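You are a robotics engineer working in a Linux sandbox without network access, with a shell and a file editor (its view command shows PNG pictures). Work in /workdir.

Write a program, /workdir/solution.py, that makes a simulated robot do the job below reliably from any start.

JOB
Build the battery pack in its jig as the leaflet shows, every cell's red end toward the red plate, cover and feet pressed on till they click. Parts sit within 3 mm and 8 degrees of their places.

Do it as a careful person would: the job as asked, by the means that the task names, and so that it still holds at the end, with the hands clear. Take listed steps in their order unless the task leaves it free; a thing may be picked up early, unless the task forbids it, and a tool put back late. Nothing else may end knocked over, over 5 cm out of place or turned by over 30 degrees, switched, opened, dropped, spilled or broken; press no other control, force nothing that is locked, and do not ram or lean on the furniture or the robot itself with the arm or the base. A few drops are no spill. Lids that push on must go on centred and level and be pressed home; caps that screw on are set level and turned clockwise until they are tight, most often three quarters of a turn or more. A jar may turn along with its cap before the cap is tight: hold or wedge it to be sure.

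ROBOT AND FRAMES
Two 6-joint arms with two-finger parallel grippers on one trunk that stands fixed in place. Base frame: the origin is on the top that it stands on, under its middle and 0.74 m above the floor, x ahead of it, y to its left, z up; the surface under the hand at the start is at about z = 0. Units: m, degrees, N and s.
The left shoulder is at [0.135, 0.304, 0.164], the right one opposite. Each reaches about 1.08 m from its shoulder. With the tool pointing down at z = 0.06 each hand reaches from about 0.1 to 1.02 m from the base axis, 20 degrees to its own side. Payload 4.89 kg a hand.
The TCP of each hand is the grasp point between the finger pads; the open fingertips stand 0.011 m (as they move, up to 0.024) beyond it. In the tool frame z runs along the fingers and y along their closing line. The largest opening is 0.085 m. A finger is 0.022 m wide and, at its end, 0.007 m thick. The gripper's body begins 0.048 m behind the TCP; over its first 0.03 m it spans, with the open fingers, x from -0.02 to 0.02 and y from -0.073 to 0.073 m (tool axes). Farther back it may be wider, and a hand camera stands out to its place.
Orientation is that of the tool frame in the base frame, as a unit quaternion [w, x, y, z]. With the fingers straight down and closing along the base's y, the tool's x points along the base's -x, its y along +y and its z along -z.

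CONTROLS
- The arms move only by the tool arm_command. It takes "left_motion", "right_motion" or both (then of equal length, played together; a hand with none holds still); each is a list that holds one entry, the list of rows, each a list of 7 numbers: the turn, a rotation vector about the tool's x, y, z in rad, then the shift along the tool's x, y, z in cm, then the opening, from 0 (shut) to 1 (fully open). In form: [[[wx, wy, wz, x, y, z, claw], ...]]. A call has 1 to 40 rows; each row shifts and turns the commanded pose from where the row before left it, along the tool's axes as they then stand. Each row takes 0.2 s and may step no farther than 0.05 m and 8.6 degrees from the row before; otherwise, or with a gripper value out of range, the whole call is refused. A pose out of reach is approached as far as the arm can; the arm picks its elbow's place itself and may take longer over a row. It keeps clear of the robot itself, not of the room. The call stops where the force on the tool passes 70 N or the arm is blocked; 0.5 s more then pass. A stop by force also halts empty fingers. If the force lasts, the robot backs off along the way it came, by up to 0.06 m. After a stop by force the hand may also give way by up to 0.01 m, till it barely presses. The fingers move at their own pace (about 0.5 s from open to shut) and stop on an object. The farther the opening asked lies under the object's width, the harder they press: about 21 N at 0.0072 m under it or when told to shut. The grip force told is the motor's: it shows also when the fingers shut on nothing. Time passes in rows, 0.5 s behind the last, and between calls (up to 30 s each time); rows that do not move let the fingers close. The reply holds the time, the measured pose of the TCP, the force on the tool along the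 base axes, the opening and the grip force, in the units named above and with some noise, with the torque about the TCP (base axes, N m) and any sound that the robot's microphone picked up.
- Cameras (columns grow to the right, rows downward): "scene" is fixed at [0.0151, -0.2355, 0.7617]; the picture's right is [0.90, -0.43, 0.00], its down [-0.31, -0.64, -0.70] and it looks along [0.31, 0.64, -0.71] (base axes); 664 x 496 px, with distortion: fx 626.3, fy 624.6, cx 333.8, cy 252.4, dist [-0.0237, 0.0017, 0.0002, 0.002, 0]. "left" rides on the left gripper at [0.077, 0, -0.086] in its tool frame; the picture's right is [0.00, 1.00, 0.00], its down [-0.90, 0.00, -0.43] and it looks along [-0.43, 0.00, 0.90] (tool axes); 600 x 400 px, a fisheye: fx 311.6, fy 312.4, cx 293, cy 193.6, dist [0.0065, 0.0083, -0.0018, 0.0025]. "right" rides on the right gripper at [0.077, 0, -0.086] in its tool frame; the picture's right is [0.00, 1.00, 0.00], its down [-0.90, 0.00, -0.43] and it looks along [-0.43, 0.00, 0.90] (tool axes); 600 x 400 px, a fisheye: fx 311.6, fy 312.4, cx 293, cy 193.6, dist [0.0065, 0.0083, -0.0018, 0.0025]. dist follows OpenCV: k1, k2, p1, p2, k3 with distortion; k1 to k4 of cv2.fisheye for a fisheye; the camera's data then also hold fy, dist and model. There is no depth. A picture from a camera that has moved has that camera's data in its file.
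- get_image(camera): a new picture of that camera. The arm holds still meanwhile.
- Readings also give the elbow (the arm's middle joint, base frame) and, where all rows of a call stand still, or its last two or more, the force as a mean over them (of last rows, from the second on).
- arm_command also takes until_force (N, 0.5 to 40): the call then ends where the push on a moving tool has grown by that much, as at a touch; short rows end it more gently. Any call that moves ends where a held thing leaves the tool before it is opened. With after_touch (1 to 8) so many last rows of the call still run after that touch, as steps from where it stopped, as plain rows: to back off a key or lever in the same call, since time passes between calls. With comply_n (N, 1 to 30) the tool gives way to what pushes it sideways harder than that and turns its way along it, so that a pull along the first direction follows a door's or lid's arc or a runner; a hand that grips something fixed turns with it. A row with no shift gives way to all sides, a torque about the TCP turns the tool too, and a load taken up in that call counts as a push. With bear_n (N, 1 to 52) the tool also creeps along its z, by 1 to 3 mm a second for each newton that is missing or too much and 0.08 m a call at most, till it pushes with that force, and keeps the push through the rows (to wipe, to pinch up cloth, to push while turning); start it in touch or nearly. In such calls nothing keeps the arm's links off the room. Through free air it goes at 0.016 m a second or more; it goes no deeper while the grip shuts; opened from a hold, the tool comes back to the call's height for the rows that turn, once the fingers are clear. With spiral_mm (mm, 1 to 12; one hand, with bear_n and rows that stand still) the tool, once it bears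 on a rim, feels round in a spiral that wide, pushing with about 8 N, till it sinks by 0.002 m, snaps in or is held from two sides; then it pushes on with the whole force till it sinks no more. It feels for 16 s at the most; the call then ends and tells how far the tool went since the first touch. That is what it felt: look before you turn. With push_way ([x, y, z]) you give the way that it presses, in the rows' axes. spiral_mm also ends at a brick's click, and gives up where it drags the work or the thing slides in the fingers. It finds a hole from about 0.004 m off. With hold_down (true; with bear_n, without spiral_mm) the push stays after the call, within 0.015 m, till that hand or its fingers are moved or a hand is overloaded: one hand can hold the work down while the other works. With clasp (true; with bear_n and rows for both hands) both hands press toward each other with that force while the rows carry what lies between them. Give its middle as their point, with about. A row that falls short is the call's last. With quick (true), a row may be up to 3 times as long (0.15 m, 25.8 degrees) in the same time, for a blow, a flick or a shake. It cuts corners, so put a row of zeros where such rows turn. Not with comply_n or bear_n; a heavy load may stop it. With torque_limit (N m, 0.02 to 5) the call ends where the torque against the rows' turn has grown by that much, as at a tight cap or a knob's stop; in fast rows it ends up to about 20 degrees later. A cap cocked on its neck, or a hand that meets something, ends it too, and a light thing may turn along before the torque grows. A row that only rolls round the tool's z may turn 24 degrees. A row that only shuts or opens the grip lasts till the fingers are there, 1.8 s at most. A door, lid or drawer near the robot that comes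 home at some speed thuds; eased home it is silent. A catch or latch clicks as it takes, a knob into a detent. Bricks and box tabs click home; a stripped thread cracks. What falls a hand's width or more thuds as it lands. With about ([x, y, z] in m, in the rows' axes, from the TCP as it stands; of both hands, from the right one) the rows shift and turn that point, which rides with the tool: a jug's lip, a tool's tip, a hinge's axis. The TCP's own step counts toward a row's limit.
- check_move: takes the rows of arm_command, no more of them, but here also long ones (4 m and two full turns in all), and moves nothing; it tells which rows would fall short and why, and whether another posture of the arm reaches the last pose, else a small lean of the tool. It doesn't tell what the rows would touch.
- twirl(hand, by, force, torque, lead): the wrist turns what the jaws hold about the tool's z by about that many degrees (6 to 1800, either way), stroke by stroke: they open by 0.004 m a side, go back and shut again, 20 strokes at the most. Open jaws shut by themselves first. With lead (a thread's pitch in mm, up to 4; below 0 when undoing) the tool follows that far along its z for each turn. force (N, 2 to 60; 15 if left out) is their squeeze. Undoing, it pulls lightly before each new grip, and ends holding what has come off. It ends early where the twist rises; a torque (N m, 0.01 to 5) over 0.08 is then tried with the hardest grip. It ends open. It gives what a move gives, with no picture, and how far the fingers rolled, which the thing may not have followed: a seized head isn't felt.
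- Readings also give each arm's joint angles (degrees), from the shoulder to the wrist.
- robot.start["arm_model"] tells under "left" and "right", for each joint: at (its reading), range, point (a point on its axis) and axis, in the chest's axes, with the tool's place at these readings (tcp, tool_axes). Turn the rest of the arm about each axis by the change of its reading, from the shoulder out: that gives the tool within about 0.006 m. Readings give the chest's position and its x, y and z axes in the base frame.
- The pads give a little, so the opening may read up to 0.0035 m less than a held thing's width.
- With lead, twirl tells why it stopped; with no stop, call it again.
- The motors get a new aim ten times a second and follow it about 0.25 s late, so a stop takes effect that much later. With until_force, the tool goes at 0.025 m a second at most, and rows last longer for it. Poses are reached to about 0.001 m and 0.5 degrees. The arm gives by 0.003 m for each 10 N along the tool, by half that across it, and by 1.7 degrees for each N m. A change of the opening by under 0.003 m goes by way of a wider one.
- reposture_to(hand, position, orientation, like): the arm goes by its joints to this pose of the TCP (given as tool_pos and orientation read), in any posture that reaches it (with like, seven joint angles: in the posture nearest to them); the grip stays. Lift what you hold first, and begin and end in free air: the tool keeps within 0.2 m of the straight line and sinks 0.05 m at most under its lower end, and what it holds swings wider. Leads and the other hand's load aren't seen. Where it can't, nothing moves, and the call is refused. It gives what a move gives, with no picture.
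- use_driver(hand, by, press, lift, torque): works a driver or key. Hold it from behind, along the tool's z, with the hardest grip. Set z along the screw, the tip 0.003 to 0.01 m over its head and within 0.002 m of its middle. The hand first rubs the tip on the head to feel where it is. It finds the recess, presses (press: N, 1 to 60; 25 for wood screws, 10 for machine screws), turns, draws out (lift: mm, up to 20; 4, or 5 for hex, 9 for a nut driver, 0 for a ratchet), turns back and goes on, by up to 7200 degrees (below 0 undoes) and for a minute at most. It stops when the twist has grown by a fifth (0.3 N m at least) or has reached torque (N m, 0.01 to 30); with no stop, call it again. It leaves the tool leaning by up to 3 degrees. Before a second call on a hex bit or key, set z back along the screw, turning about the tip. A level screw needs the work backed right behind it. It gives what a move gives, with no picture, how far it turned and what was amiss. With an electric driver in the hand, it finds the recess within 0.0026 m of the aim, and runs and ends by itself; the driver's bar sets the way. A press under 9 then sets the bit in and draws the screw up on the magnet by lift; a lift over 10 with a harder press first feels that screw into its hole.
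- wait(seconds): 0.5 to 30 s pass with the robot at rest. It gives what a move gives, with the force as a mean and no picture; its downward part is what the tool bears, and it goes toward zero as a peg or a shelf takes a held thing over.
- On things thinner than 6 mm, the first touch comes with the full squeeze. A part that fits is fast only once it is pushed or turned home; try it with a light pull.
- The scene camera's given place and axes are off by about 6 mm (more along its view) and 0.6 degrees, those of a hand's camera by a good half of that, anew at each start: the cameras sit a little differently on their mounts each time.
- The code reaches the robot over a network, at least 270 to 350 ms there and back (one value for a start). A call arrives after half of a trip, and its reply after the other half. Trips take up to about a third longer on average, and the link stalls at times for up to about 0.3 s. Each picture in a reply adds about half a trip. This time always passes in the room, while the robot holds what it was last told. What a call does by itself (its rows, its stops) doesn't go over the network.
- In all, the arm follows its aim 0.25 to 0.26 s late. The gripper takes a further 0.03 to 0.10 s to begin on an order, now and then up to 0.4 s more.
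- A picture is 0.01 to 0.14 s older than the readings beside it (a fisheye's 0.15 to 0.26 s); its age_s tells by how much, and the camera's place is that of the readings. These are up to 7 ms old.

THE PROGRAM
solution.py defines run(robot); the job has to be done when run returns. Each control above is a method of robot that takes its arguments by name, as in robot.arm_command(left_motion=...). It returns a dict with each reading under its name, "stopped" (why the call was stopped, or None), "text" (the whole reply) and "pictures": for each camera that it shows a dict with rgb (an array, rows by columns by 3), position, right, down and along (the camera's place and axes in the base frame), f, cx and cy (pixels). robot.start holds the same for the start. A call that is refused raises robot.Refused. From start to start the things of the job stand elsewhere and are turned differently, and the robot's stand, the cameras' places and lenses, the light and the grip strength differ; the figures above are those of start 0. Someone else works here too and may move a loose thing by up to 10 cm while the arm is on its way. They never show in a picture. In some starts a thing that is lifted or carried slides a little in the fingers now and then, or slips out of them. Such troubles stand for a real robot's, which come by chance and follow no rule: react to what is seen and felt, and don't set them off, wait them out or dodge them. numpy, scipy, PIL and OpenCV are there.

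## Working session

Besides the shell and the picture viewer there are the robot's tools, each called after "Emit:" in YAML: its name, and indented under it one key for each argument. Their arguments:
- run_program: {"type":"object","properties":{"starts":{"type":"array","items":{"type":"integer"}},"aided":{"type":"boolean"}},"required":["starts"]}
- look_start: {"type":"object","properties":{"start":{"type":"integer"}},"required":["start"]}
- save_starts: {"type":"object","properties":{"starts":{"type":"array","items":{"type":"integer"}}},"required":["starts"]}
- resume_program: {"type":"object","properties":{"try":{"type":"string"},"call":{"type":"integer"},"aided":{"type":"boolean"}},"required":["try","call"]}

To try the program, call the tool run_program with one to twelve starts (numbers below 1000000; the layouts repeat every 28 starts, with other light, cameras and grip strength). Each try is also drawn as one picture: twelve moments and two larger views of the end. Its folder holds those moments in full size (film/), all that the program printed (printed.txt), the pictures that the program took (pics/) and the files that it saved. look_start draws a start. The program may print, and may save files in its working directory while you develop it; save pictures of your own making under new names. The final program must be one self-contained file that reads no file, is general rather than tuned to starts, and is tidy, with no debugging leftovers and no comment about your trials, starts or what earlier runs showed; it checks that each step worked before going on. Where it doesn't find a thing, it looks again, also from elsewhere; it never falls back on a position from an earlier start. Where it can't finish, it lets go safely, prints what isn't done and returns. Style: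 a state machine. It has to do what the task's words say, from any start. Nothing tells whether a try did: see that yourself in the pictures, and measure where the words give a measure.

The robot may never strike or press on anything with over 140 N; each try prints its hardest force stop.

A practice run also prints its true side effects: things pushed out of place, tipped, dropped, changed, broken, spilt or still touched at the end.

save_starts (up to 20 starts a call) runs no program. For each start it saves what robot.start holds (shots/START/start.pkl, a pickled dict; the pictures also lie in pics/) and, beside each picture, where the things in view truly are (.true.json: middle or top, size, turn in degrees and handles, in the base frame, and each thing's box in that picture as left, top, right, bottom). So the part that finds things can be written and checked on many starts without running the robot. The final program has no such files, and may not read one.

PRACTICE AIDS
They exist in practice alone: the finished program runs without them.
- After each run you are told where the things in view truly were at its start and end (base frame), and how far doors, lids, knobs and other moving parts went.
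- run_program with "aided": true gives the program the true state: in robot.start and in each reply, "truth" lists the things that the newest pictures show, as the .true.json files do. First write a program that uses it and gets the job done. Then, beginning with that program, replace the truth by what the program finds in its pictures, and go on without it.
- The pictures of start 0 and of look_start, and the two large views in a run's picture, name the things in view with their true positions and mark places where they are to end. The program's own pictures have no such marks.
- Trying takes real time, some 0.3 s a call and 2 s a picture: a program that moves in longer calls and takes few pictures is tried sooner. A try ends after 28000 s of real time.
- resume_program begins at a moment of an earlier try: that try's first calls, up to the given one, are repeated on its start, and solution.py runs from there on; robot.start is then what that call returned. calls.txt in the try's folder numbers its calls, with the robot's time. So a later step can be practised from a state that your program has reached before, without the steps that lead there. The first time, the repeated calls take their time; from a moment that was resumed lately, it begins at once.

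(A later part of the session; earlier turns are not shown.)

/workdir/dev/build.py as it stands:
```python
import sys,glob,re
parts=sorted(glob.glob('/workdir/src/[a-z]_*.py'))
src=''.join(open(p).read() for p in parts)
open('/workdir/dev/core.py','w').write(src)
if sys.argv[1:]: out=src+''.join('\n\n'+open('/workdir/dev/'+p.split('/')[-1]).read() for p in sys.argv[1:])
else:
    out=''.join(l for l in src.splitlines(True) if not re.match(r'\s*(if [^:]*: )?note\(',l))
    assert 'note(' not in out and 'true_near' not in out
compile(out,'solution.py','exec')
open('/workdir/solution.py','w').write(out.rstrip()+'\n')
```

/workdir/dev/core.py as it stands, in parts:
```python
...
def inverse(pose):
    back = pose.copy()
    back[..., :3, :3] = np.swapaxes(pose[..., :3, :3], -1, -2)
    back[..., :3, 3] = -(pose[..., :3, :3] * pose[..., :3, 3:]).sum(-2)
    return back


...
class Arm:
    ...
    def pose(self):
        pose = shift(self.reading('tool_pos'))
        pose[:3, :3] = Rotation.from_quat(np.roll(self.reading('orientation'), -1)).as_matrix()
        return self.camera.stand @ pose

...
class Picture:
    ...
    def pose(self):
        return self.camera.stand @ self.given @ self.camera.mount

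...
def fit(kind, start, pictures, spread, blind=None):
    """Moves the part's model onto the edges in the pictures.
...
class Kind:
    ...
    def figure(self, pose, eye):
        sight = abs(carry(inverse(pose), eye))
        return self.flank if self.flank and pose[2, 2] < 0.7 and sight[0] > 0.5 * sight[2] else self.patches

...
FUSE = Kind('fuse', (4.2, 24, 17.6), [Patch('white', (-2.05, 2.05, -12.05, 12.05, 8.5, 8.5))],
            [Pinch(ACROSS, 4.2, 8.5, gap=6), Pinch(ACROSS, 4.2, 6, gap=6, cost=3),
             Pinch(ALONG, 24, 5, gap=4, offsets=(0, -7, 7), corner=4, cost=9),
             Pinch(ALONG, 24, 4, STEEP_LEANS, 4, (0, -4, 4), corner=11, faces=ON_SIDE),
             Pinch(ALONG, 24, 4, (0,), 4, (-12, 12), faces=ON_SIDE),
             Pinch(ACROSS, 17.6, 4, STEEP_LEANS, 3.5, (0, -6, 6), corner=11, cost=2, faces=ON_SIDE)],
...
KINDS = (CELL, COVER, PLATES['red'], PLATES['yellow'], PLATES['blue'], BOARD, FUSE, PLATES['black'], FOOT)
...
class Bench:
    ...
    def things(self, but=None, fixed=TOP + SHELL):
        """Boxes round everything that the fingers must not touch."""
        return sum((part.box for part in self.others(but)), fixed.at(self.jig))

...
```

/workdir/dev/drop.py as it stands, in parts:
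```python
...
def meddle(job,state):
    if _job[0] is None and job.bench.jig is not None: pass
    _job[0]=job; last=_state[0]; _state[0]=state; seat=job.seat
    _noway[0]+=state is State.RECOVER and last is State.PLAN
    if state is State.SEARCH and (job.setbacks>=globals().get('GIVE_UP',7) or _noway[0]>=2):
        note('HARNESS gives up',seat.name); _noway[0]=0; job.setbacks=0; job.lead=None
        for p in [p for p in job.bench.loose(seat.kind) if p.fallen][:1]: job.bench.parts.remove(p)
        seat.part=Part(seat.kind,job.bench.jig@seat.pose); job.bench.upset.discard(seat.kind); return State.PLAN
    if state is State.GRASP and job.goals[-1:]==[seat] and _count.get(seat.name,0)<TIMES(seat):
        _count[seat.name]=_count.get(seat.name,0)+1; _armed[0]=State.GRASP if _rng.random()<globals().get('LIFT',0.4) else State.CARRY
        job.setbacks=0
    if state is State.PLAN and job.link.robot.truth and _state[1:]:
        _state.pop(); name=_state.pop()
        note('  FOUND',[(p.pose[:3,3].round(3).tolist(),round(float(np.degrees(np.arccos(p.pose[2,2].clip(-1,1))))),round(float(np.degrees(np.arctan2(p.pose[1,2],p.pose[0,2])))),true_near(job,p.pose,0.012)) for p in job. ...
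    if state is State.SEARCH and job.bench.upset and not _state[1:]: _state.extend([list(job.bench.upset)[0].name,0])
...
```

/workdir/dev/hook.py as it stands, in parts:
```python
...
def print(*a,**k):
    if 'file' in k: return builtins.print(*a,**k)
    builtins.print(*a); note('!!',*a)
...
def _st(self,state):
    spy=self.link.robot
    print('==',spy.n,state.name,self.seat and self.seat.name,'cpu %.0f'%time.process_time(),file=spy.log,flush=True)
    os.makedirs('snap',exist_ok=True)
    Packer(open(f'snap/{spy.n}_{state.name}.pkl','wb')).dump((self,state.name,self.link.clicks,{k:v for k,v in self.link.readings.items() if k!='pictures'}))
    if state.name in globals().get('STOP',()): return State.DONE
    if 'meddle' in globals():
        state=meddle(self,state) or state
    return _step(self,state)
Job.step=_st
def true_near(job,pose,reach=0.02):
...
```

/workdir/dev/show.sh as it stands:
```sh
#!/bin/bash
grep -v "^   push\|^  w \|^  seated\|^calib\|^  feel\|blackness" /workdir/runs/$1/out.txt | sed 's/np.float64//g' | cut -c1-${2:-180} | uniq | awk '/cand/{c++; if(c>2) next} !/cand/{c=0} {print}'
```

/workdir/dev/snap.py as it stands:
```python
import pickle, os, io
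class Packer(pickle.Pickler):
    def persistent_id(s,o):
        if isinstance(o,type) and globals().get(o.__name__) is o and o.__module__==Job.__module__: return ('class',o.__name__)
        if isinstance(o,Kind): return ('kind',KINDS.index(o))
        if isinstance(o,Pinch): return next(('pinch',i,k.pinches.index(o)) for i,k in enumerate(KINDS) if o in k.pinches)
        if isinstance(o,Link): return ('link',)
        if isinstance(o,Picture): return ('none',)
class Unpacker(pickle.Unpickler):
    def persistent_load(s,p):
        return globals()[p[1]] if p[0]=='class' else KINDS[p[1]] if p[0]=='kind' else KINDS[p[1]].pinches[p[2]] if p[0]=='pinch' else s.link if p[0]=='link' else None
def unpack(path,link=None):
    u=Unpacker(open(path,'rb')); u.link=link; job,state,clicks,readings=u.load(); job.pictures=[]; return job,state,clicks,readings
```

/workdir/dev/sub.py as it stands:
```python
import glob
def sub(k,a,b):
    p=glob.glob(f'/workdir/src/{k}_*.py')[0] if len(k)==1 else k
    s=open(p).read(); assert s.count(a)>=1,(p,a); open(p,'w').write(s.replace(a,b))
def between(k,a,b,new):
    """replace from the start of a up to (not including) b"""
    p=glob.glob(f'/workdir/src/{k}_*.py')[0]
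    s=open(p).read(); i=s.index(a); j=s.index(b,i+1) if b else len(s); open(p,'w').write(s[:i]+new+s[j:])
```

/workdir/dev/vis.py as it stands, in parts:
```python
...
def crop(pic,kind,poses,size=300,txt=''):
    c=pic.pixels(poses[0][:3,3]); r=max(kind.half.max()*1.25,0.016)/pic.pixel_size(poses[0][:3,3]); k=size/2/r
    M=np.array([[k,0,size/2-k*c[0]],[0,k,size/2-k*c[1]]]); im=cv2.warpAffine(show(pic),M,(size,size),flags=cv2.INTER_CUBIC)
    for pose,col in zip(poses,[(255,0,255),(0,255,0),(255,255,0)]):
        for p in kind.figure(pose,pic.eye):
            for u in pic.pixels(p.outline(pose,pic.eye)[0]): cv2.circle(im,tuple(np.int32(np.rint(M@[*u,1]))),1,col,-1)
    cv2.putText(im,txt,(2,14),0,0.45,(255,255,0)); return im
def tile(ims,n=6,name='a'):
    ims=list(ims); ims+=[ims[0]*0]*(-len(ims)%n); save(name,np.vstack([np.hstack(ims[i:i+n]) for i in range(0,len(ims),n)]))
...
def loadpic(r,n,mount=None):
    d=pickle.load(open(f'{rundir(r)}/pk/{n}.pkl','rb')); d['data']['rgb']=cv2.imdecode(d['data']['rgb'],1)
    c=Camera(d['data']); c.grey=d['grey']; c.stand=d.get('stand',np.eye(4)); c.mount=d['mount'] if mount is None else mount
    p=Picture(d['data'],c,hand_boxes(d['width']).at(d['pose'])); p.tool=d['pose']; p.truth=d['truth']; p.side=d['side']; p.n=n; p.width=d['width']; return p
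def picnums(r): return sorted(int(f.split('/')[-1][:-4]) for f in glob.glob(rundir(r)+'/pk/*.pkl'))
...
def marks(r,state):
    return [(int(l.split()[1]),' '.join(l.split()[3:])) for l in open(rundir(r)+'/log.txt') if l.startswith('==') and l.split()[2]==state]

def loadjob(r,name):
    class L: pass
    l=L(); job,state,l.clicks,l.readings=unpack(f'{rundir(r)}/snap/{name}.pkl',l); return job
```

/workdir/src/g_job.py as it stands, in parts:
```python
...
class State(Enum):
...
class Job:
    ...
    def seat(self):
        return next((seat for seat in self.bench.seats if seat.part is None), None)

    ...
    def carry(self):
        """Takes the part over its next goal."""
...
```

View /workdir/runs/034_start65/film.png

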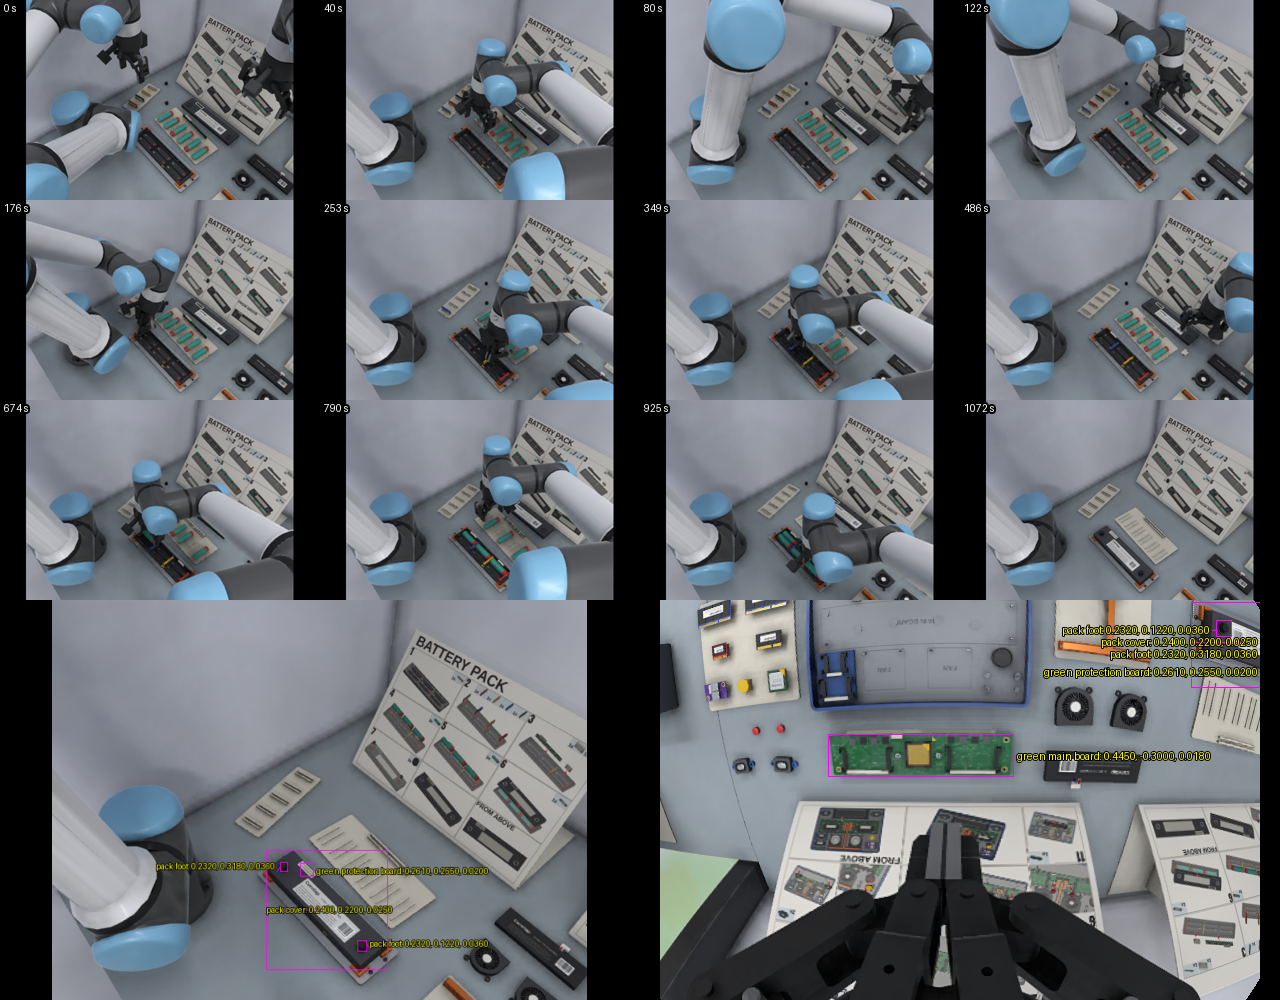

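```bash
cd /workdir/dev; grep "^==" ../runs/034_start65/log.txt | grep fuse; cat > q1.py <<'E'
from vis import *
r='34_65'
ims=[]
for m in [n for n,s in marks(r,'APPROACH') if s.startswith('fuse')][1:4]:
    job=loadjob(r,f'{m}_APPROACH'); p=loadpic(r,[n for n in picnums(r) if n>m][0]); part=job.part
    mt=fit(part.kind,part.pose,[p],part.kind.sliding,job.bench.things(but=part)); print(m,mt.found,mt.ends,part.pose.round(3),carry(inverse(part.pose),p.eye))
    ims.append(crop(p,FUSE,[part.pose,mt.pose],420))
tile(ims,3)
E
python3 q1.py
```

```text
== 200 PLAN fuse cpu 25
== 200 APPROACH fuse cpu 26
== 204 GRASP fuse cpu 26
== 209 CARRY fuse cpu 26
== 211 RECOVER fuse cpu 26
== 212 SEARCH fuse cpu 26
== 224 PLAN fuse cpu 37
== 224 APPROACH fuse cpu 46
== 228 GRASP fuse cpu 47
== 239 CARRY fuse cpu 47
== 241 SET_DOWN fuse cpu 47
== 245 SEARCH fuse cpu 47
== 254 PLAN fuse cpu 52
== 254 APPROACH fuse cpu 56
== 260 RECOVER fuse cpu 56
== 262 SEARCH fuse cpu 56
== 277 PLAN fuse cpu 72
== 277 APPROACH fuse cpu 76
== 281 GRASP fuse cpu 76
== 286 CARRY fuse cpu 76
== 288 SET_DOWN fuse cpu 76
== 292 SEARCH fuse cpu 76
== 301 PLAN fuse cpu 81
== 301 APPROACH fuse cpu 81
== 307 GRASP fuse cpu 81
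== 315 CARRY fuse cpu 81
== 317 INSERT fuse cpu 81
== 323 PRESS fuse cpu 81
== 328 CHECK fuse cpu 81
224 0.9627875454498864 0.9755210268232286 [[ 0.37  -0.808  0.458  0.412]
 [ 0.138  0.535  0.833  0.473]
 [-0.919 -0.245  0.31   0.01 ]
 [ 0.     0.     0.     1.   ]] [-0.13521986 -0.09490921 -0.00414582]
254 0.5965563573964056 0.8634203791274149 [[ 0.    -1.     0.013  0.412]
 [ 0.     0.013  1.     0.092]
 [-1.    -0.     0.     0.002]
 [ 0.     0.     0.     1.   ]] [-0.0679892  -0.00033002  0.14491483]
277 0.5752757592263824 0.8558590693107907 [[ 0.    -1.     0.018  0.413]
 [ 0.     0.018  1.     0.092]
 [-1.    -0.     0.     0.002]
 [ 0.     0.     0.     1.   ]] [-0.06804569  0.00079197  0.14319088]
```

View /workdir/view/a.png

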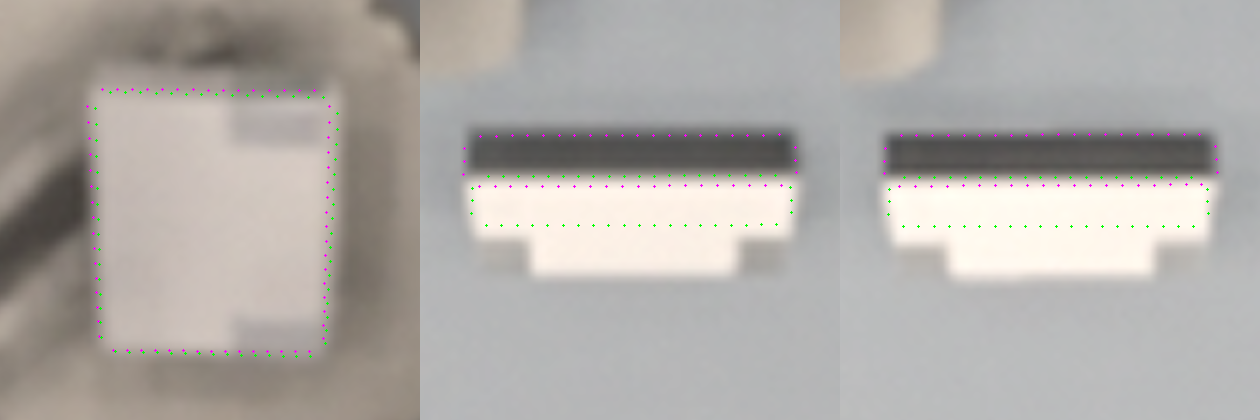

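```bash
cd /workdir/dev; cat > e.py <<'E'
from sub import *
sub('d',"sight[0] > 0.5 * sight[2]","sight[0] > 0.25 * sight[2]")
s=open('drop.py').read()
i=s.index("    _noway[0]+="); j=s.index("    if state is State.GRASP and job.goals")
s=s[:i]+"""    if state is State.SEARCH and job.setbacks>=globals().get('GIVE_UP',7) or state is State.PLAN and last is State.SEARCH and any(map(job.bench.missing,KINDS)):
        print('HARNESS gives up',seat.name); return State.DONE
"""+s[j:]
open('drop.py','w').write(s)
E
python3 e.py; cat > x.py <<'E'
_r=np.random.default_rng(); _t={}
TIMES=lambda seat:_t.setdefault(seat.name,int(_r.random()<(0.5 if 'plate' in seat.name or 'cell' in seat.name else 0.7)))
GIVE_UP=8
LIFT=0.3
E
python3 build.py snap.py hook.py; python3 q1.py | grep -v "^ "; python3 build.py snap.py hook.py x.py drop.py
```

```text
224 0.9627875454498864 0.9755210268232286 [[ 0.37  -0.808  0.458  0.412]
254 0.8145739753353431 0.7056473142376182 [[ 0.    -1.     0.013  0.412]
277 0.8269924834251184 0.7582453674354631 [[ 0.    -1.     0.018  0.413]
```

Emit:
run_program:
  starts: [2,5,8,12,16,19,24,27]
  aided: true

```text
start 2: the program ran to its end; ended at 2251 s after 1035 calls; force stops 0; side effects: none; picture: runs/035_start2/film.png
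truly, at the start (base frame, m): black contact plate middle [0.32, 0.421, 0.013], turned -11.0 degrees; blue contact plate middle [0.241, 0.436, 0.013], turned -11.0 degrees; yellow contact plate middle [0.359, 0.414, 0.013], turned -11.0 degrees; red contact plate middle [0.281, 0.428, 0.013], turned -11.0 degrees; green protection board middle [0.4, 0.165, 0.016], turned -94.0 degrees; white thermal fuse middle [0.398, 0.406, 0.013], turned -101.0 degrees; teal lithium cell middle [0.347, 0.266, 0.013], turned -4.0 degrees; teal lithium cell middle [0.345, 0.227, 0.013], turned -4.0 degrees; teal lithium cell middle [0.342, 0.188, 0.013], turned 176.0 degrees; teal lithium cell middle [0.34, 0.149, 0.013], turned -4.0 degrees; teal lithium cell middle [0.337, 0.11, 0.013], turned 176.0 degrees; teal lithium cell middle [0.335, 0.071, 0.013], turned -4.0 degrees; pack cover middle [0.472, 0.22, 0.009], turned -90.0 degrees; pack foot middle [0.416, 0.343, 0.006], turned -93.0 degrees; pack foot middle [0.467, 0.38, 0.006], turned -65.0 degrees; slim netbook battery middle [0.467, -0.055, 0.006], turned -90.0 degrees
truly, at the end (base frame, m): green protection board middle [0.262, 0.255, 0.02], turned -90.0 degrees; pack cover middle [0.24, 0.22, 0.025], turned -90.0 degrees; pack foot middle [0.232, 0.122, 0.036], turned -102.0 degrees; pack foot middle [0.232, 0.318, 0.036], turned -30.0 degrees; green main board middle [0.445, -0.3, 0.018], turned -90.0 degrees; netbook leaflet middle [0.614, -0.28, 0.133], turned -90.0 degrees; board rest middle [0.445, -0.3, 0.006], turned -90.0 degrees; blue netbook chassis middle [0.288, -0.3, 0.014], turned -90.0 degrees; blower fan middle [0.378, -0.098, 0.005], turned -86.0 degrees; slim netbook battery middle [0.467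, -0.055, 0.006], turned -90.0 degrees; copper heat sink middle [0.251, -0.06, 0.01], turned -90.0 degrees; blower fan middle [0.378, -0.012, 0.005], turned -94.0 degrees; heat sink rest middle [0.255, -0.06, 0.006], turned -90.0 degrees; grey netbook speaker middle [0.458, -0.505, 0.005], turned -95.0 degrees; card rest middle [0.282, -0.548, 0.006], turned -90.0 degrees
CARRY: harness drop
CARRY: harness drop
GRASP: the fingers met something
GRASP: the fingers met something
GRASP: the red plate is not between the fingers
CARRY: harness drop
CARRY: harness drop
CARRY: harness drop
HARNESS gives up fuse
DONE: 'Job' object has no attribute 'done'
GRASP: the fuse is not between the fingers
GRASP: harness drop
CARRY: harness drop
GRASP: harness drop
PLAN: no grip takes the foot to its seat
The battery pack is built.

start 5: the program ran to its end; ended at 1518 s after 758 calls; force stops 0; side effects: none; picture: runs/035_start5/film.png
truly, at the start (base frame, m): black contact plate middle [0.346, 0.442, 0.013], turned 20.0 degrees; blue contact plate middle [0.271, 0.414, 0.013], turned 20.0 degrees; yellow contact plate middle [0.383, 0.456, 0.013], turned 20.0 degrees; red contact plate middle [0.308, 0.428, 0.013], turned 20.0 degrees; green protection board middle [0.396, 0.24, 0.016], turned -88.0 degrees; white thermal fuse middle [0.421, 0.47, 0.013], turned -70.0 degrees; teal lithium cell middle [0.333, 0.335, 0.013], turned 2.0 degrees; teal lithium cell middle [0.335, 0.296, 0.013], turned 2.0 degrees; teal lithium cell middle [0.336, 0.257, 0.013], turned -178.0 degrees; teal lithium cell middle [0.338, 0.218, 0.013], turned 2.0 degrees; teal lithium cell middle [0.339, 0.179, 0.013], turned -178.0 degrees; teal lithium cell middle [0.341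, 0.14, 0.013], turned 2.0 degrees; pack cover middle [0.468, 0.22, 0.009], turned -92.0 degrees; pack foot middle [0.475, 0.384, 0.006], turned -87.0 degrees; pack foot middle [0.476, 0.446, 0.006], turned -114.0 degrees; contact rack middle [0.346, 0.442, 0.005], turned -70.0 degrees
truly, at the end (base frame, m): green protection board middle [0.261, 0.256, 0.02], turned -90.0 degrees; pack cover middle [0.24, 0.22, 0.025], turned -90.0 degrees; pack foot middle [0.324, 0.361, 0.006], turned 94.0 degrees; pack foot middle [0.476, 0.446, 0.006], turned -114.0 degrees; green main board middle [0.445, -0.3, 0.018], turned -90.0 degrees; netbook leaflet middle [0.614, -0.28, 0.133], turned -90.0 degrees; board rest middle [0.445, -0.3, 0.006], turned -90.0 degrees; blue netbook chassis middle [0.288, -0.3, 0.014], turned -90.0 degrees; blower fan middle [0.378, -0.098, 0.005], turned -86.0 degrees; slim netbook battery middle [0.467, -0.055, 0.006], turned -90.0 degrees; copper heat sink middle [0.251, -0.06, 0.01], turned -90.0 degrees; blower fan middle [0.378, -0.012, 0.005], turned -94.0 degrees; heat sink rest middle [0.255, -0.06, 0.006], turned -90.0 degrees; grey netbook speaker middle [0.458, -0.505, 0.005], turned -95.0 degrees; card rest middle [0.282, -0.548, 0.006], turned -90.0 degrees
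GRASP: harness drop
CARRY: harness drop
GRASP: the fingers met something
CARRY: harness drop
CARRY: harness drop
GRASP: the fingers met something
GRASP: the fingers met something
GRASP: the fingers met something
GRASP: the fingers met something
GRASP: the fingers met something
GRASP: the fingers met something
GRASP: the fingers met something
HARNESS gives up foot 1
DONE: 'Job' object has no attribute 'done'
HARNESS gives up foot 1
DONE: 'Job' object has no attribute 'done'
HARNESS gives up foot 1
DONE: 'Job' object has no attribute 'done'
HARNESS gives up foot 1
DONE: 'Job' object has no attribute 'done'
Not done: foot 1, foot 2.

start 8: the program ran to its end; ended at 2484 s after 799 calls; force stops 0; side effects: none; picture: runs/035_start8/film.png
truly, at the start (base frame, m): black contact plate middle [0.245, 0.43, 0.013], turned 26.0 degrees; blue contact plate middle [0.173, 0.395, 0.013], turned 26.0 degrees; yellow contact plate middle [0.281, 0.447, 0.013], turned 26.0 degrees; red contact plate middle [0.209, 0.412, 0.013], turned 26.0 degrees; green protection board middle [0.385, 0.195, 0.016], turned -92.0 degrees; white thermal fuse middle [0.317, 0.465, 0.013], turned -64.0 degrees; teal lithium cell middle [0.329, 0.294, 0.013], turned -2.0 degrees; teal lithium cell middle [0.328, 0.255, 0.013], turned -2.0 degrees; teal lithium cell middle [0.327, 0.216, 0.013], turned 178.0 degrees; teal lithium cell middle [0.325, 0.177, 0.013], turned -2.0 degrees; teal lithium cell middle [0.324, 0.138, 0.013], turned 178.0 degrees; teal lithium cell middle [0.323, 0.099, 0.013], turned -2.0 degrees; pack cover middle [0.462, 0.256, 0.009], turned -84.0 degrees; pack foot middle [0.395, 0.349, 0.006], turned -107.0 degrees; pack foot middle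 [0.395, 0.506, 0.006], turned -124.0 degrees; battery leaflet middle [0.62, 0.244, 0.133], turned -89.0 degrees
truly, at the end (base frame, m): black contact plate middle [0.236, 0.329, 0.018], turned 90.0 degrees; blue contact plate middle [0.236, 0.256, 0.018], turned 90.0 degrees; yellow contact plate middle [0.236, 0.183, 0.018], turned 90.0 degrees; red contact plate middle [0.236, 0.111, 0.018], turned -90.0 degrees; green protection board middle [0.261, 0.255, 0.02], turned -90.0 degrees; white thermal fuse middle [0.261, 0.149, 0.021], turned -43.0 degrees; teal lithium cell middle [0.33, 0.294, 0.013], turned -2.0 degrees; teal lithium cell middle [0.328, 0.255, 0.013], turned -2.0 degrees; teal lithium cell middle [0.327, 0.216, 0.013], turned 178.0 degrees; teal lithium cell middle [0.326, 0.177, 0.013], turned -2.0 degrees; teal lithium cell middle [0.148, 0.22, 0.009], turned -180.0 degrees; teal lithium cell middle [0.443, 0.075, 0.009], turned 0.0 degrees; pack cover middle [0.462, 0.256, 0.009], turned -84.0 degrees; pack foot middle [0.395, 0.349, 0.006], turned -107.0 degrees; pack foot middle [0.395, 0.506, 0.006], turned -124.0 degrees; green main board middle [0.445, -0.3, 0.018], turned -90.0 degrees
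CARRY: harness drop
CARRY: harness drop
GRASP: harness drop
HARNESS gives up fuse
DONE: 'Job' object has no attribute 'done'
HARNESS gives up fuse
DONE: 'Job' object has no attribute 'done'
HARNESS gives up fuse
DONE: 'Job' object has no attribute 'done'
PRESS: the fuse stands proud
HARNESS gives up fuse
DONE: 'Job' object has no attribute 'done'
HARNESS gives up fuse
DONE: 'Job' object has no attribute 'done'
GRASP: the fingers met something
HARNESS gives up fuse
DONE: 'Job' object has no attribute 'done'
HARNESS gives up fuse
DONE: 'Job' object has no attribute 'done'
HARNESS gives up fuse
DONE: 'Job' object has no attribute 'done'
HARNESS gives up fuse
DONE: 'Job' object has no attribute 'done'
Not done: fuse, back cell 1, back cell 2, back cell 3, front cell 1, front cell 2, front cell 3, cover, foot 1, foot 2.

start 12: the program ran to its end; ended at 489 s after 236 calls; force stops 0; side effects: none; picture: runs/035_start12/film.png
truly, at the start (base frame, m): black contact plate middle [0.276, 0.658, 0.013], turned -16.0 degrees; blue contact plate middle [0.199, 0.679, 0.013], turned -16.0 degrees; yellow contact plate middle [0.314, 0.647, 0.013], turned -16.0 degrees; red contact plate middle [0.237, 0.668, 0.013], turned -16.0 degrees; green protection board middle [0.4, 0.396, 0.016], turned -82.0 degrees; white thermal fuse middle [0.353, 0.636, 0.013], turned -106.0 degrees; teal lithium cell middle [0.329, 0.485, 0.013], turned 8.0 degrees; teal lithium cell middle [0.334, 0.446, 0.013], turned 8.0 degrees; teal lithium cell middle [0.339, 0.408, 0.013], turned -172.0 degrees; teal lithium cell middle [0.345, 0.369, 0.013], turned 8.0 degrees; teal lithium cell middle [0.35, 0.33, 0.013], turned -172.0 degrees; teal lithium cell middle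 [0.355, 0.292, 0.013], turned 8.0 degrees; pack cover middle [0.472, 0.42, 0.009], turned -90.0 degrees; pack foot middle [0.437, 0.625, 0.006], turned -56.0 degrees; pack foot middle [0.489, 0.674, 0.006], turned -113.0 degrees; netbook leaflet middle [0.614, -0.08, 0.133], turned -90.0 degrees
truly, at the end (base frame, m): black contact plate middle [0.237, 0.529, 0.018], turned 90.0 degrees; blue contact plate middle [0.199, 0.679, 0.013], turned -16.0 degrees; yellow contact plate middle [0.315, 0.646, 0.013], turned -16.0 degrees; red contact plate middle [0.297, 0.432, 0.006], turned -172.0 degrees; green protection board middle [0.401, 0.397, 0.016], turned -82.0 degrees; white thermal fuse middle [0.353, 0.636, 0.013], turned -106.0 degrees; teal lithium cell middle [0.329, 0.486, 0.013], turned 8.0 degrees; teal lithium cell middle [0.401, 0.565, 0.009], turned 30.0 degrees; teal lithium cell middle [0.423, 0.69, 0.009], turned -180.0 degrees; teal lithium cell middle [0.345, 0.37, 0.013], turned 8.0 degrees; teal lithium cell middle [0.35, 0.331, 0.013], turned -172.0 degrees; teal lithium cell middle [0.355, 0.292, 0.013], turned 8.0 degrees; pack cover middle [0.472, 0.42, 0.009], turned -90.0 degrees; grey netbook speaker middle [0.458, -0.305, 0.005], turned -95.0 degrees; purple usb board middle [0.336, -0.406, 0.015], turned -90.0 degrees; grey netbook speaker middle [0.458, -0.385, 0.005], turned -85.0 degrees
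CARRY: harness drop
GRASP: the fingers met something
GRASP: the fingers met something
GRASP: the fingers met something
GRASP: the fingers met something
GRASP: the left arm was stopped: stopped in row 7 (left hand): the held thing left the tool; the commanded pose is now the measured one
HARNESS gives up red plate
DONE: 'Job' object has no attribute 'done'
HARNESS gives up red plate
DONE: 'Job' object has no attribute 'done'
HARNESS gives up red plate
DONE: 'Job' object has no attribute 'done'
HARNESS gives up red plate
DONE: 'Job' object has no attribute 'done'
Not done: red plate, yellow plate, blue plate, board, fuse, back cell 1, back cell 2, back cell 3, front cell 1, front cell 2, front cell 3, cover, foot 1, foot 2.

start 16: the program ran to its end; ended at 1270 s after 720 calls; force stops 0; side effects: none; picture: runs/035_start16/film.png
truly, at the start (base frame, m): black contact plate middle [0.28, 0.64, 0.013], turned -30.0 degrees; blue contact plate middle [0.211, 0.68, 0.013], turned -30.0 degrees; yellow contact plate middle [0.315, 0.62, 0.013], turned -30.0 degrees; red contact plate middle [0.246, 0.66, 0.013], turned -30.0 degrees; green protection board middle [0.406, 0.372, 0.016], turned -86.0 degrees; white thermal fuse middle [0.35, 0.6, 0.013], turned -120.0 degrees; teal lithium cell middle [0.341, 0.465, 0.013], turned 4.0 degrees; teal lithium cell middle [0.343, 0.426, 0.013], turned 4.0 degrees; teal lithium cell middle [0.346, 0.387, 0.013], turned -176.0 degrees; teal lithium cell middle [0.349, 0.348, 0.013], turned 4.0 degrees; teal lithium cell middle [0.352, 0.309, 0.013], turned -176.0 degrees; teal lithium cell middle [0.355, 0.27, 0.013], turned 4.0 degrees; pack cover middle [0.48, 0.414, 0.009], turned -89.0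 degrees; pack foot middle [0.412, 0.661, 0.006], turned -72.0 degrees; pack foot middle [0.426, 0.715, 0.006], turned -64.0 degrees; netbook leaflet middle [0.614, -0.08, 0.133], turned -90.0 degrees
truly, at the end (base frame, m): green protection board middle [0.261, 0.454, 0.02], turned -90.0 degrees; pack cover middle [0.24, 0.42, 0.025], turned -90.0 degrees; pack foot middle [0.345, 0.631, 0.011], turned -23.0 degrees; grey netbook speaker middle [0.458, -0.305, 0.005], turned -95.0 degrees; purple usb board middle [0.336, -0.406, 0.015], turned -90.0 degrees; grey netbook speaker middle [0.458, -0.385, 0.005], turned -85.0 degrees; card rest middle [0.282, -0.348, 0.006], turned -90.0 degrees; green main board middle [0.445, -0.1, 0.018], turned -90.0 degrees; board rest middle [0.445, -0.1, 0.006], turned -90.0 degrees; blue netbook chassis middle [0.288, -0.1, 0.014], turned -90.0 degrees; netbook leaflet middle [0.614, -0.08, 0.133], turned -90.0 degrees
CARRY: harness drop
GRASP: harness drop
CARRY: harness drop
CARRY: harness drop
GRASP: the fingers met something
GRASP: the fingers met something
GRASP: the fingers met something
GRASP: the fingers met something
GRASP: the fingers met something
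GRASP: the fingers met something
GRASP: the fingers met something
HARNESS gives up foot 1
DONE: 'Job' object has no attribute 'done'
HARNESS gives up foot 1
DONE: 'Job' object has no attribute 'done'
HARNESS gives up foot 1
DONE: 'Job' object has no attribute 'done'
HARNESS gives up foot 1
DONE: 'Job' object has no attribute 'done'
Not done: foot 1, foot 2.

start 19: the program ran to its end; ended at 2376 s after 744 calls; force stops 0; side effects: bp cell0 on the floor; picture: runs/035_start19/film.png
truly, at the start (base frame, m): black contact plate middle [0.244, 0.434, 0.013], turned -2.0 degrees; blue contact plate middle [0.164, 0.437, 0.013], turned -2.0 degrees; yellow contact plate middle [0.284, 0.432, 0.013], turned -2.0 degrees; red contact plate middle [0.204, 0.435, 0.013], turned -2.0 degrees; green protection board middle [0.396, 0.242, 0.016], turned -96.0 degrees; white thermal fuse middle [0.324, 0.431, 0.013], turned -92.0 degrees; teal lithium cell middle [0.348, 0.345, 0.013], turned -6.0 degrees; teal lithium cell middle [0.344, 0.306, 0.013], turned -6.0 degrees; teal lithium cell middle [0.34, 0.268, 0.013], turned 174.0 degrees; teal lithium cell middle [0.335, 0.229, 0.013], turned -6.0 degrees; teal lithium cell middle [0.331, 0.19, 0.013], turned 174.0 degrees; teal lithium cell middle [0.327, 0.151, 0.013], turned -6.0 degrees; pack cover middle [0.472, 0.22, 0.009], turned -90.0 degrees; pack foot middle [0.444, 0.502, 0.006], turned -122.0 degrees; pack foot middle [0.371, 0.524, 0.006], turned -54.0 degrees; contact rack middle [0.244, 0.434, 0.005], turned -92.0 degrees
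truly, at the end (base frame, m): black contact plate middle [0.237, 0.33, 0.018], turned -90.0 degrees; blue contact plate middle [0.237, 0.257, 0.018], turned -90.0 degrees; yellow contact plate middle [0.237, 0.185, 0.018], turned -90.0 degrees; red contact plate middle [0.236, 0.111, 0.018], turned -90.0 degrees; green protection board middle [0.261, 0.255, 0.02], turned -90.0 degrees; white thermal fuse middle [0.261, 0.152, 0.018], turned -90.0 degrees; teal lithium cell middle [0.248, 0.221, 0.018], turned -90.0 degrees; teal lithium cell middle [0.226, 0.294, 0.018], turned -90.0 degrees; teal lithium cell middle [0.248, 0.148, 0.018], turned -90.0 degrees; teal lithium cell middle [0.247, 0.293, 0.018], turned -90.0 degrees; teal lithium cell middle [0.226, 0.221, 0.018], turned -90.0 degrees; pack cover middle [0.472, 0.22, 0.009], turned -90.0 degrees; pack foot middle [0.444, 0.502, 0.006], turned -122.0 degrees; pack foot middle [0.371, 0.524, 0.006], turned -54.0 degrees; green main board middle [0.445, -0.3, 0.018], turned -90.0 degrees; netbook leaflet middle [0.614, -0.28, 0.133], turned -90.0 degrees
GRASP: harness drop
GRASP: harness drop
CARRY: harness drop
CARRY: harness drop
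HARNESS gives up front cell 3
DONE: 'Job' object has no attribute 'done'
HARNESS gives up front cell 3
DONE: 'Job' object has no attribute 'done'
HARNESS gives up front cell 3
DONE: 'Job' object has no attribute 'done'
HARNESS gives up front cell 3
DONE: 'Job' object has no attribute 'done'
HARNESS gives up front cell 3
DONE: 'Job' object has no attribute 'done'
HARNESS gives up front cell 3
DONE: 'Job' object has no attribute 'done'
HARNESS gives up front cell 3
DONE: 'Job' object has no attribute 'done'
HARNESS gives up front cell 3
DONE: 'Job' object has no attribute 'done'
HARNESS gives up front cell 3
DONE: 'Job' object has no attribute 'done'
HARNESS gives up front cell 3
DONE: 'Job' object has no attribute 'done'
HARNESS gives up front cell 3
DONE: 'Job' object has no attribute 'done'
Not done: front cell 3, cover, foot 1, foot 2.

start 24: the program ran to its end; ended at 2737 s after 631 calls; force stops 0; side effects: none; picture: runs/035_start24/film.png
truly, at the start (base frame, m): black contact plate middle [0.259, 0.455, 0.013], turned 20.0 degrees; blue contact plate middle [0.184, 0.427, 0.013], turned 20.0 degrees; yellow contact plate middle [0.296, 0.469, 0.013], turned 20.0 degrees; red contact plate middle [0.221, 0.441, 0.013], turned 20.0 degrees; green protection board middle [0.386, 0.173, 0.016], turned -89.0 degrees; white thermal fuse middle [0.334, 0.483, 0.013], turned -70.0 degrees; teal lithium cell middle [0.325, 0.269, 0.013], turned 1.0 degrees; teal lithium cell middle [0.326, 0.23, 0.013], turned 1.0 degrees; teal lithium cell middle [0.327, 0.191, 0.013], turned -179.0 degrees; teal lithium cell middle [0.328, 0.152, 0.013], turned 1.0 degrees; teal lithium cell middle [0.329, 0.113, 0.013], turned -179.0 degrees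; teal lithium cell middle [0.33, 0.074, 0.013], turned 1.0 degrees; pack cover middle [0.459, 0.173, 0.009], turned -89.0 degrees; pack foot middle [0.398, 0.446, 0.006], turned -105.0 degrees; pack foot middle [0.388, 0.382, 0.006], turned -100.0 degrees; slim netbook battery middle [0.467, -0.055, 0.006], turned -90.0 degrees
truly, at the end (base frame, m): black contact plate middle [0.237, 0.33, 0.018], turned 90.0 degrees; blue contact plate middle [0.184, 0.427, 0.013], turned 20.0 degrees; yellow contact plate middle [0.297, 0.469, 0.013], turned 20.0 degrees; red contact plate middle [0.224, 0.442, 0.013], turned 20.0 degrees; green protection board middle [0.386, 0.173, 0.016], turned -89.0 degrees; white thermal fuse middle [0.336, 0.483, 0.013], turned -70.0 degrees; teal lithium cell middle [0.325, 0.269, 0.013], turned 1.0 degrees; teal lithium cell middle [0.326, 0.23, 0.013], turned 1.0 degrees; teal lithium cell middle [0.327, 0.191, 0.013], turned -179.0 degrees; teal lithium cell middle [0.328, 0.152, 0.013], turned 1.0 degrees; teal lithium cell middle [0.329, 0.113, 0.013], turned -179.0 degrees; teal lithium cell middle [0.33, 0.074, 0.013], turned 1.0 degrees; pack cover middle [0.459, 0.173, 0.009], turned -89.0 degrees; pack foot middle [0.398, 0.446, 0.006], turned -105.0 degrees; pack foot middle [0.388, 0.382, 0.006], turned -100.0 degrees; netbook leaflet middle [0.614, -0.28, 0.133], turned -90.0 degrees
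HARNESS gives up black plate
DONE: 'Job' object has no attribute 'done'
GRASP: the left arm was stopped: stopped in row 7 (left hand): the held thing left the tool; the commanded pose is now the measured one
CARRY: harness drop
PLAN: no grip takes the black plate to its seat
HARNESS gives up black plate
DONE: 'Job' object has no attribute 'done'
HARNESS gives up black plate
DONE: 'Job' object has no attribute 'done'
HARNESS gives up black plate
DONE: 'Job' object has no attribute 'done'
HARNESS gives up black plate
DONE: 'Job' object has no attribute 'done'
HARNESS gives up black plate
DONE: 'Job' object has no attribute 'done'
HARNESS gives up black plate
DONE: 'Job' object has no attribute 'done'
HARNESS gives up black plate
DONE: 'Job' object has no attribute 'done'
HARNESS gives up black plate
DONE: 'Job' object has no attribute 'done'
HARNESS gives up black plate
DONE: 'Job' object has no attribute 'done'
Not done: black plate, red plate, yellow plate, blue plate, board, fuse, back cell 1, back cell 2, back cell 3, front cell 1, front cell 2, front cell 3, cover, foot 1, foot 2.

start 27: the program ran to its end; ended at 1338 s after 730 calls; force stops 0; side effects: none; picture: runs/035_start27/film.png
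truly, at the start (base frame, m): black contact plate middle [0.308, 0.433, 0.013], turned 6.0 degrees; blue contact plate middle [0.229, 0.425, 0.013], turned 6.0 degrees; yellow contact plate middle [0.348, 0.437, 0.013], turned 6.0 degrees; red contact plate middle [0.269, 0.429, 0.013], turned 6.0 degrees; green protection board middle [0.401, 0.253, 0.016], turned -86.0 degrees; white thermal fuse middle [0.388, 0.441, 0.013], turned -84.0 degrees; teal lithium cell middle [0.336, 0.347, 0.013], turned 4.0 degrees; teal lithium cell middle [0.338, 0.308, 0.013], turned 4.0 degrees; teal lithium cell middle [0.341, 0.269, 0.013], turned -176.0 degrees; teal lithium cell middle [0.343, 0.23, 0.013], turned 4.0 degrees; teal lithium cell middle [0.346, 0.191, 0.013], turned -176.0 degrees; teal lithium cell middle [0.348, 0.152, 0.013], turned 4.0 degrees; pack cover middle [0.464, 0.228, 0.009], turned -90.0 degrees; pack foot middle [0.454, 0.492, 0.006], turned -110.0 degrees; pack foot middle [0.444, 0.447, 0.006], turned -77.0 degrees; contact rack middle [0.308, 0.433, 0.005], turned -84.0 degrees
truly, at the end (base frame, m): black contact plate middle [0.237, 0.33, 0.018], turned 90.0 degrees; blue contact plate middle [0.236, 0.257, 0.018], turned -90.0 degrees; yellow contact plate middle [0.236, 0.184, 0.018], turned 90.0 degrees; red contact plate middle [0.236, 0.111, 0.018], turned -90.0 degrees; teal lithium cell middle [0.226, 0.147, 0.018], turned -90.0 degrees; teal lithium cell middle [0.247, 0.147, 0.018], turned -90.0 degrees; teal lithium cell middle [0.248, 0.22, 0.018], turned -91.0 degrees; teal lithium cell middle [0.226, 0.293, 0.018], turned -90.0 degrees; teal lithium cell middle [0.247, 0.293, 0.018], turned -90.0 degrees; teal lithium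 cell middle [0.226, 0.22, 0.018], turned -90.0 degrees; pack cover middle [0.279, 0.222, 0.022], turned -88.0 degrees; pack foot middle [0.454, 0.492, 0.006], turned -110.0 degrees; pack foot middle [0.444, 0.447, 0.006], turned -77.0 degrees; green main board middle [0.445, -0.3, 0.018], turned -90.0 degrees; netbook leaflet middle [0.614, -0.28, 0.133], turned -90.0 degrees; board rest middle [0.445, -0.3, 0.006], turned -90.0 degrees
GRASP: harness drop
CARRY: harness drop
APPROACH: the blue plate is not where it was seen
CARRY: harness drop
CARRY: harness drop
GRASP: harness drop
CARRY: harness drop
PLAN: no grip takes the cover to its seat
GRASP: the fingers met something
GRASP: the fingers met something
GRASP: the fingers met something
GRASP: the fingers met something
GRASP: the fingers met something
GRASP: the fingers met something
HARNESS gives up cover
DONE: 'Job' object has no attribute 'done'
HARNESS gives up cover
DONE: 'Job' object has no attribute 'done'
HARNESS gives up cover
DONE: 'Job' object has no attribute 'done'
HARNESS gives up cover
DONE: 'Job' object has no attribute 'done'
Not done: cover, foot 1, foot 2.
```

```bash
cd /workdir/dev; cat > e.py <<'E'
from sub import *
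sub('hook.py',"""        state=meddle(self,state) or state
""","""        state=meddle(self,state) or state
        if state is State.DONE: return state
""")
E
python3 e.py; for s in 24 5 16; do echo "=== $s"; bash show.sh 035_start$s 200 | grep -v '^$' | tail -n 42 | cut -c1-190; done
```

```text
=== 24
    return getattr(self, state.name.lower())()
           ~~~~~~~^^^^^^^^^^^^^^^^^^^^^^^^^^
AttributeError: 'Job' object has no attribute 'done'
   cand cell [(0.85, [344, 76, 13], 1.0, 1), (0.83, [340, 115, 13], 1.0, 1), (0.82, [344, 76, 13], 1.0, 1)]
   cand cover [(0.4, [466, 172, 7], 1.0, 0), (0.4, [466, 172, 7], 1.0, 1), (0.4, [456, 150, 7], 1.0, 1)]
searched 20 [('black plate', 1)]
!! HARNESS gives up black plate
!! DONE: 'Job' object has no attribute 'done'
Traceback (most recent call last):
  File "solution.py", line 1415, in step
    return getattr(self, state.name.lower())()
           ~~~~~~~^^^^^^^^^^^^^^^^^^^^^^^^^^
AttributeError: 'Job' object has no attribute 'done'
!! HARNESS gives up black plate
!! DONE: 'Job' object has no attribute 'done'
Traceback (most recent call last):
  File "solution.py", line 1415, in step
    return getattr(self, state.name.lower())()
           ~~~~~~~^^^^^^^^^^^^^^^^^^^^^^^^^^
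AttributeError: 'Job' object has no attribute 'done'
!! HARNESS gives up black plate
!! DONE: 'Job' object has no attribute 'done'
Traceback (most recent call last):
  File "solution.py", line 1415, in step
    return getattr(self, state.name.lower())()
           ~~~~~~~^^^^^^^^^^^^^^^^^^^^^^^^^^
AttributeError: 'Job' object has no attribute 'done'
!! HARNESS gives up black plate
!! DONE: 'Job' object has no attribute 'done'
Traceback (most recent call last):
  File "solution.py", line 1415, in step
    return getattr(self, state.name.lower())()
           ~~~~~~~^^^^^^^^^^^^^^^^^^^^^^^^^^
AttributeError: 'Job' object has no attribute 'done'
!! HARNESS gives up black plate
!! DONE: 'Job' object has no attribute 'done'
Traceback (most recent call last):
  File "solution.py", line 1415, in step
    return getattr(self, state.name.lower())()
           ~~~~~~~^^^^^^^^^^^^^^^^^^^^^^^^^^
AttributeError: 'Job' object has no attribute 'done'
!! Not done: black plate, red plate, yellow plate, blue plate, board, fuse, back cell 1, back cell 2, back cell 3, front cell 1, front cell 2, front cell 3, cover, foot 1, foot 2.
=== 5
   cand foot [(0.91, [475, 445, 9], 1.0, 0), (0.74, [324, 361, 7], 0.9, 1), (0.73, [324, 361, 7], -0.0, 1)]
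   cand foot [(0.75, [324, 362, 7], -0.0, 1), (0.73, [324, 361, 7], 0.0, 1), (0.71, [476, 447, 6], 0.1, 0)]
searched 5 []
  FOUND [([0.324, 0.362, 0.007], 90, 3, [('pack foo', [0, -1, -1], 90, 94.0)])]
foot 1 left pinch 1 cost 5.6 drop 0.0 ['NoneType']
  hover [-0.2  0.3  6.1] 1.0 0.75 [('pack foo', [0, -1, -1], 90, 94.0)]
!! GRASP: the fingers met something
   cand foot [(0.92, [475, 445, 8], 1.0, 0), (0.76, [324, 362, 7], -0.0, 1), (0.71, [474, 445, 9], -0.2, 0)]
searched 4 []
  FOUND [([0.324, 0.362, 0.007], 90, 3, [('pack foo', [0, -1, -1], 90, 94.0)])]
foot 1 left pinch 1 cost 6.7 drop 0.0 ['NoneType']
  hover [-0.5 -0.2 20.2] 1.0 0.62 [('pack foo', [1, -1, -1], 90, 94.0)]
!! GRASP: the fingers met something
!! HARNESS gives up foot 1
!! DONE: 'Job' object has no attribute 'done'
Traceback (most recent call last):
  File "solution.py", line 1415, in step
    return getattr(self, state.name.lower())()
           ~~~~~~~^^^^^^^^^^^^^^^^^^^^^^^^^^
AttributeError: 'Job' object has no attribute 'done'
!! HARNESS gives up foot 1
!! DONE: 'Job' object has no attribute 'done'
Traceback (most recent call last):
  File "solution.py", line 1415, in step
    return getattr(self, state.name.lower())()
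           ~~~~~~~^^^^^^^^^^^^^^^^^^^^^^^^^^
AttributeError: 'Job' object has no attribute 'done'
!! HARNESS gives up foot 1
!! DONE: 'Job' object has no attribute 'done'
Traceback (most recent call last):
  File "solution.py", line 1415, in step
    return getattr(self, state.name.lower())()
           ~~~~~~~^^^^^^^^^^^^^^^^^^^^^^^^^^
AttributeError: 'Job' object has no attribute 'done'
!! HARNESS gives up foot 1
!! DONE: 'Job' object has no attribute 'done'
Traceback (most recent call last):
  File "solution.py", line 1415, in step
    return getattr(self, state.name.lower())()
           ~~~~~~~^^^^^^^^^^^^^^^^^^^^^^^^^^
AttributeError: 'Job' object has no attribute 'done'
!! Not done: foot 1, foot 2.
=== 16
!! GRASP: the fingers met something
   cand foot [(0.89, [344, 632, 11], 0.0, 1), (0.88, [344, 632, 10], 0.0, 1), (0.8, [344, 632, 10], 0.2, 1)]
searched 3 []
  FOUND [([0.344, 0.632, 0.011], 89, 69, [('pack foo', [-1, 0, 0], 90, -23.0)])]
foot 1 left pinch 1 cost 12.1 drop 0.0 ['NoneType']
  hover [ -0.2   0.1 -19.9] 1.0 0.9 [('pack foo', [-1, 0, 0], 90, -23.0)]
!! GRASP: the fingers met something
   cand foot [(0.89, [426, 715, 7], 1.0, 0), (0.89, [344, 632, 10], -0.0, 1), (0.89, [344, 632, 10], 0.0, 1)]
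searched 3 []
  FOUND [([0.344, 0.632, 0.01], 90, 66, [('pack foo', [-1, 0, 1], 90, -23.0)])]
foot 1 left pinch 1 cost 9.6 drop 0.0 ['NoneType']
  hover [0.2 0.2 8.7] 1.0 0.92 [('pack foo', [-1, 0, 1], 90, -23.0)]
!! GRASP: the fingers met something
!! HARNESS gives up foot 1
!! DONE: 'Job' object has no attribute 'done'
Traceback (most recent call last):
  File "solution.py", line 1415, in step
    return getattr(self, state.name.lower())()
           ~~~~~~~^^^^^^^^^^^^^^^^^^^^^^^^^^
AttributeError: 'Job' object has no attribute 'done'
!! HARNESS gives up foot 1
!! DONE: 'Job' object has no attribute 'done'
Traceback (most recent call last):
  File "solution.py", line 1415, in step
    return getattr(self, state.name.lower())()
           ~~~~~~~^^^^^^^^^^^^^^^^^^^^^^^^^^
AttributeError: 'Job' object has no attribute 'done'
!! HARNESS gives up foot 1
!! DONE: 'Job' object has no attribute 'done'
Traceback (most recent call last):
  File "solution.py", line 1415, in step
    return getattr(self, state.name.lower())()
           ~~~~~~~^^^^^^^^^^^^^^^^^^^^^^^^^^
AttributeError: 'Job' object has no attribute 'done'
!! HARNESS gives up foot 1
!! DONE: 'Job' object has no attribute 'done'
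Traceback (most recent call last):
  File "solution.py", line 1415, in step
    return getattr(self, state.name.lower())()
           ~~~~~~~^^^^^^^^^^^^^^^^^^^^^^^^^^
AttributeError: 'Job' object has no attribute 'done'
!! Not done: foot 1, foot 2.
```

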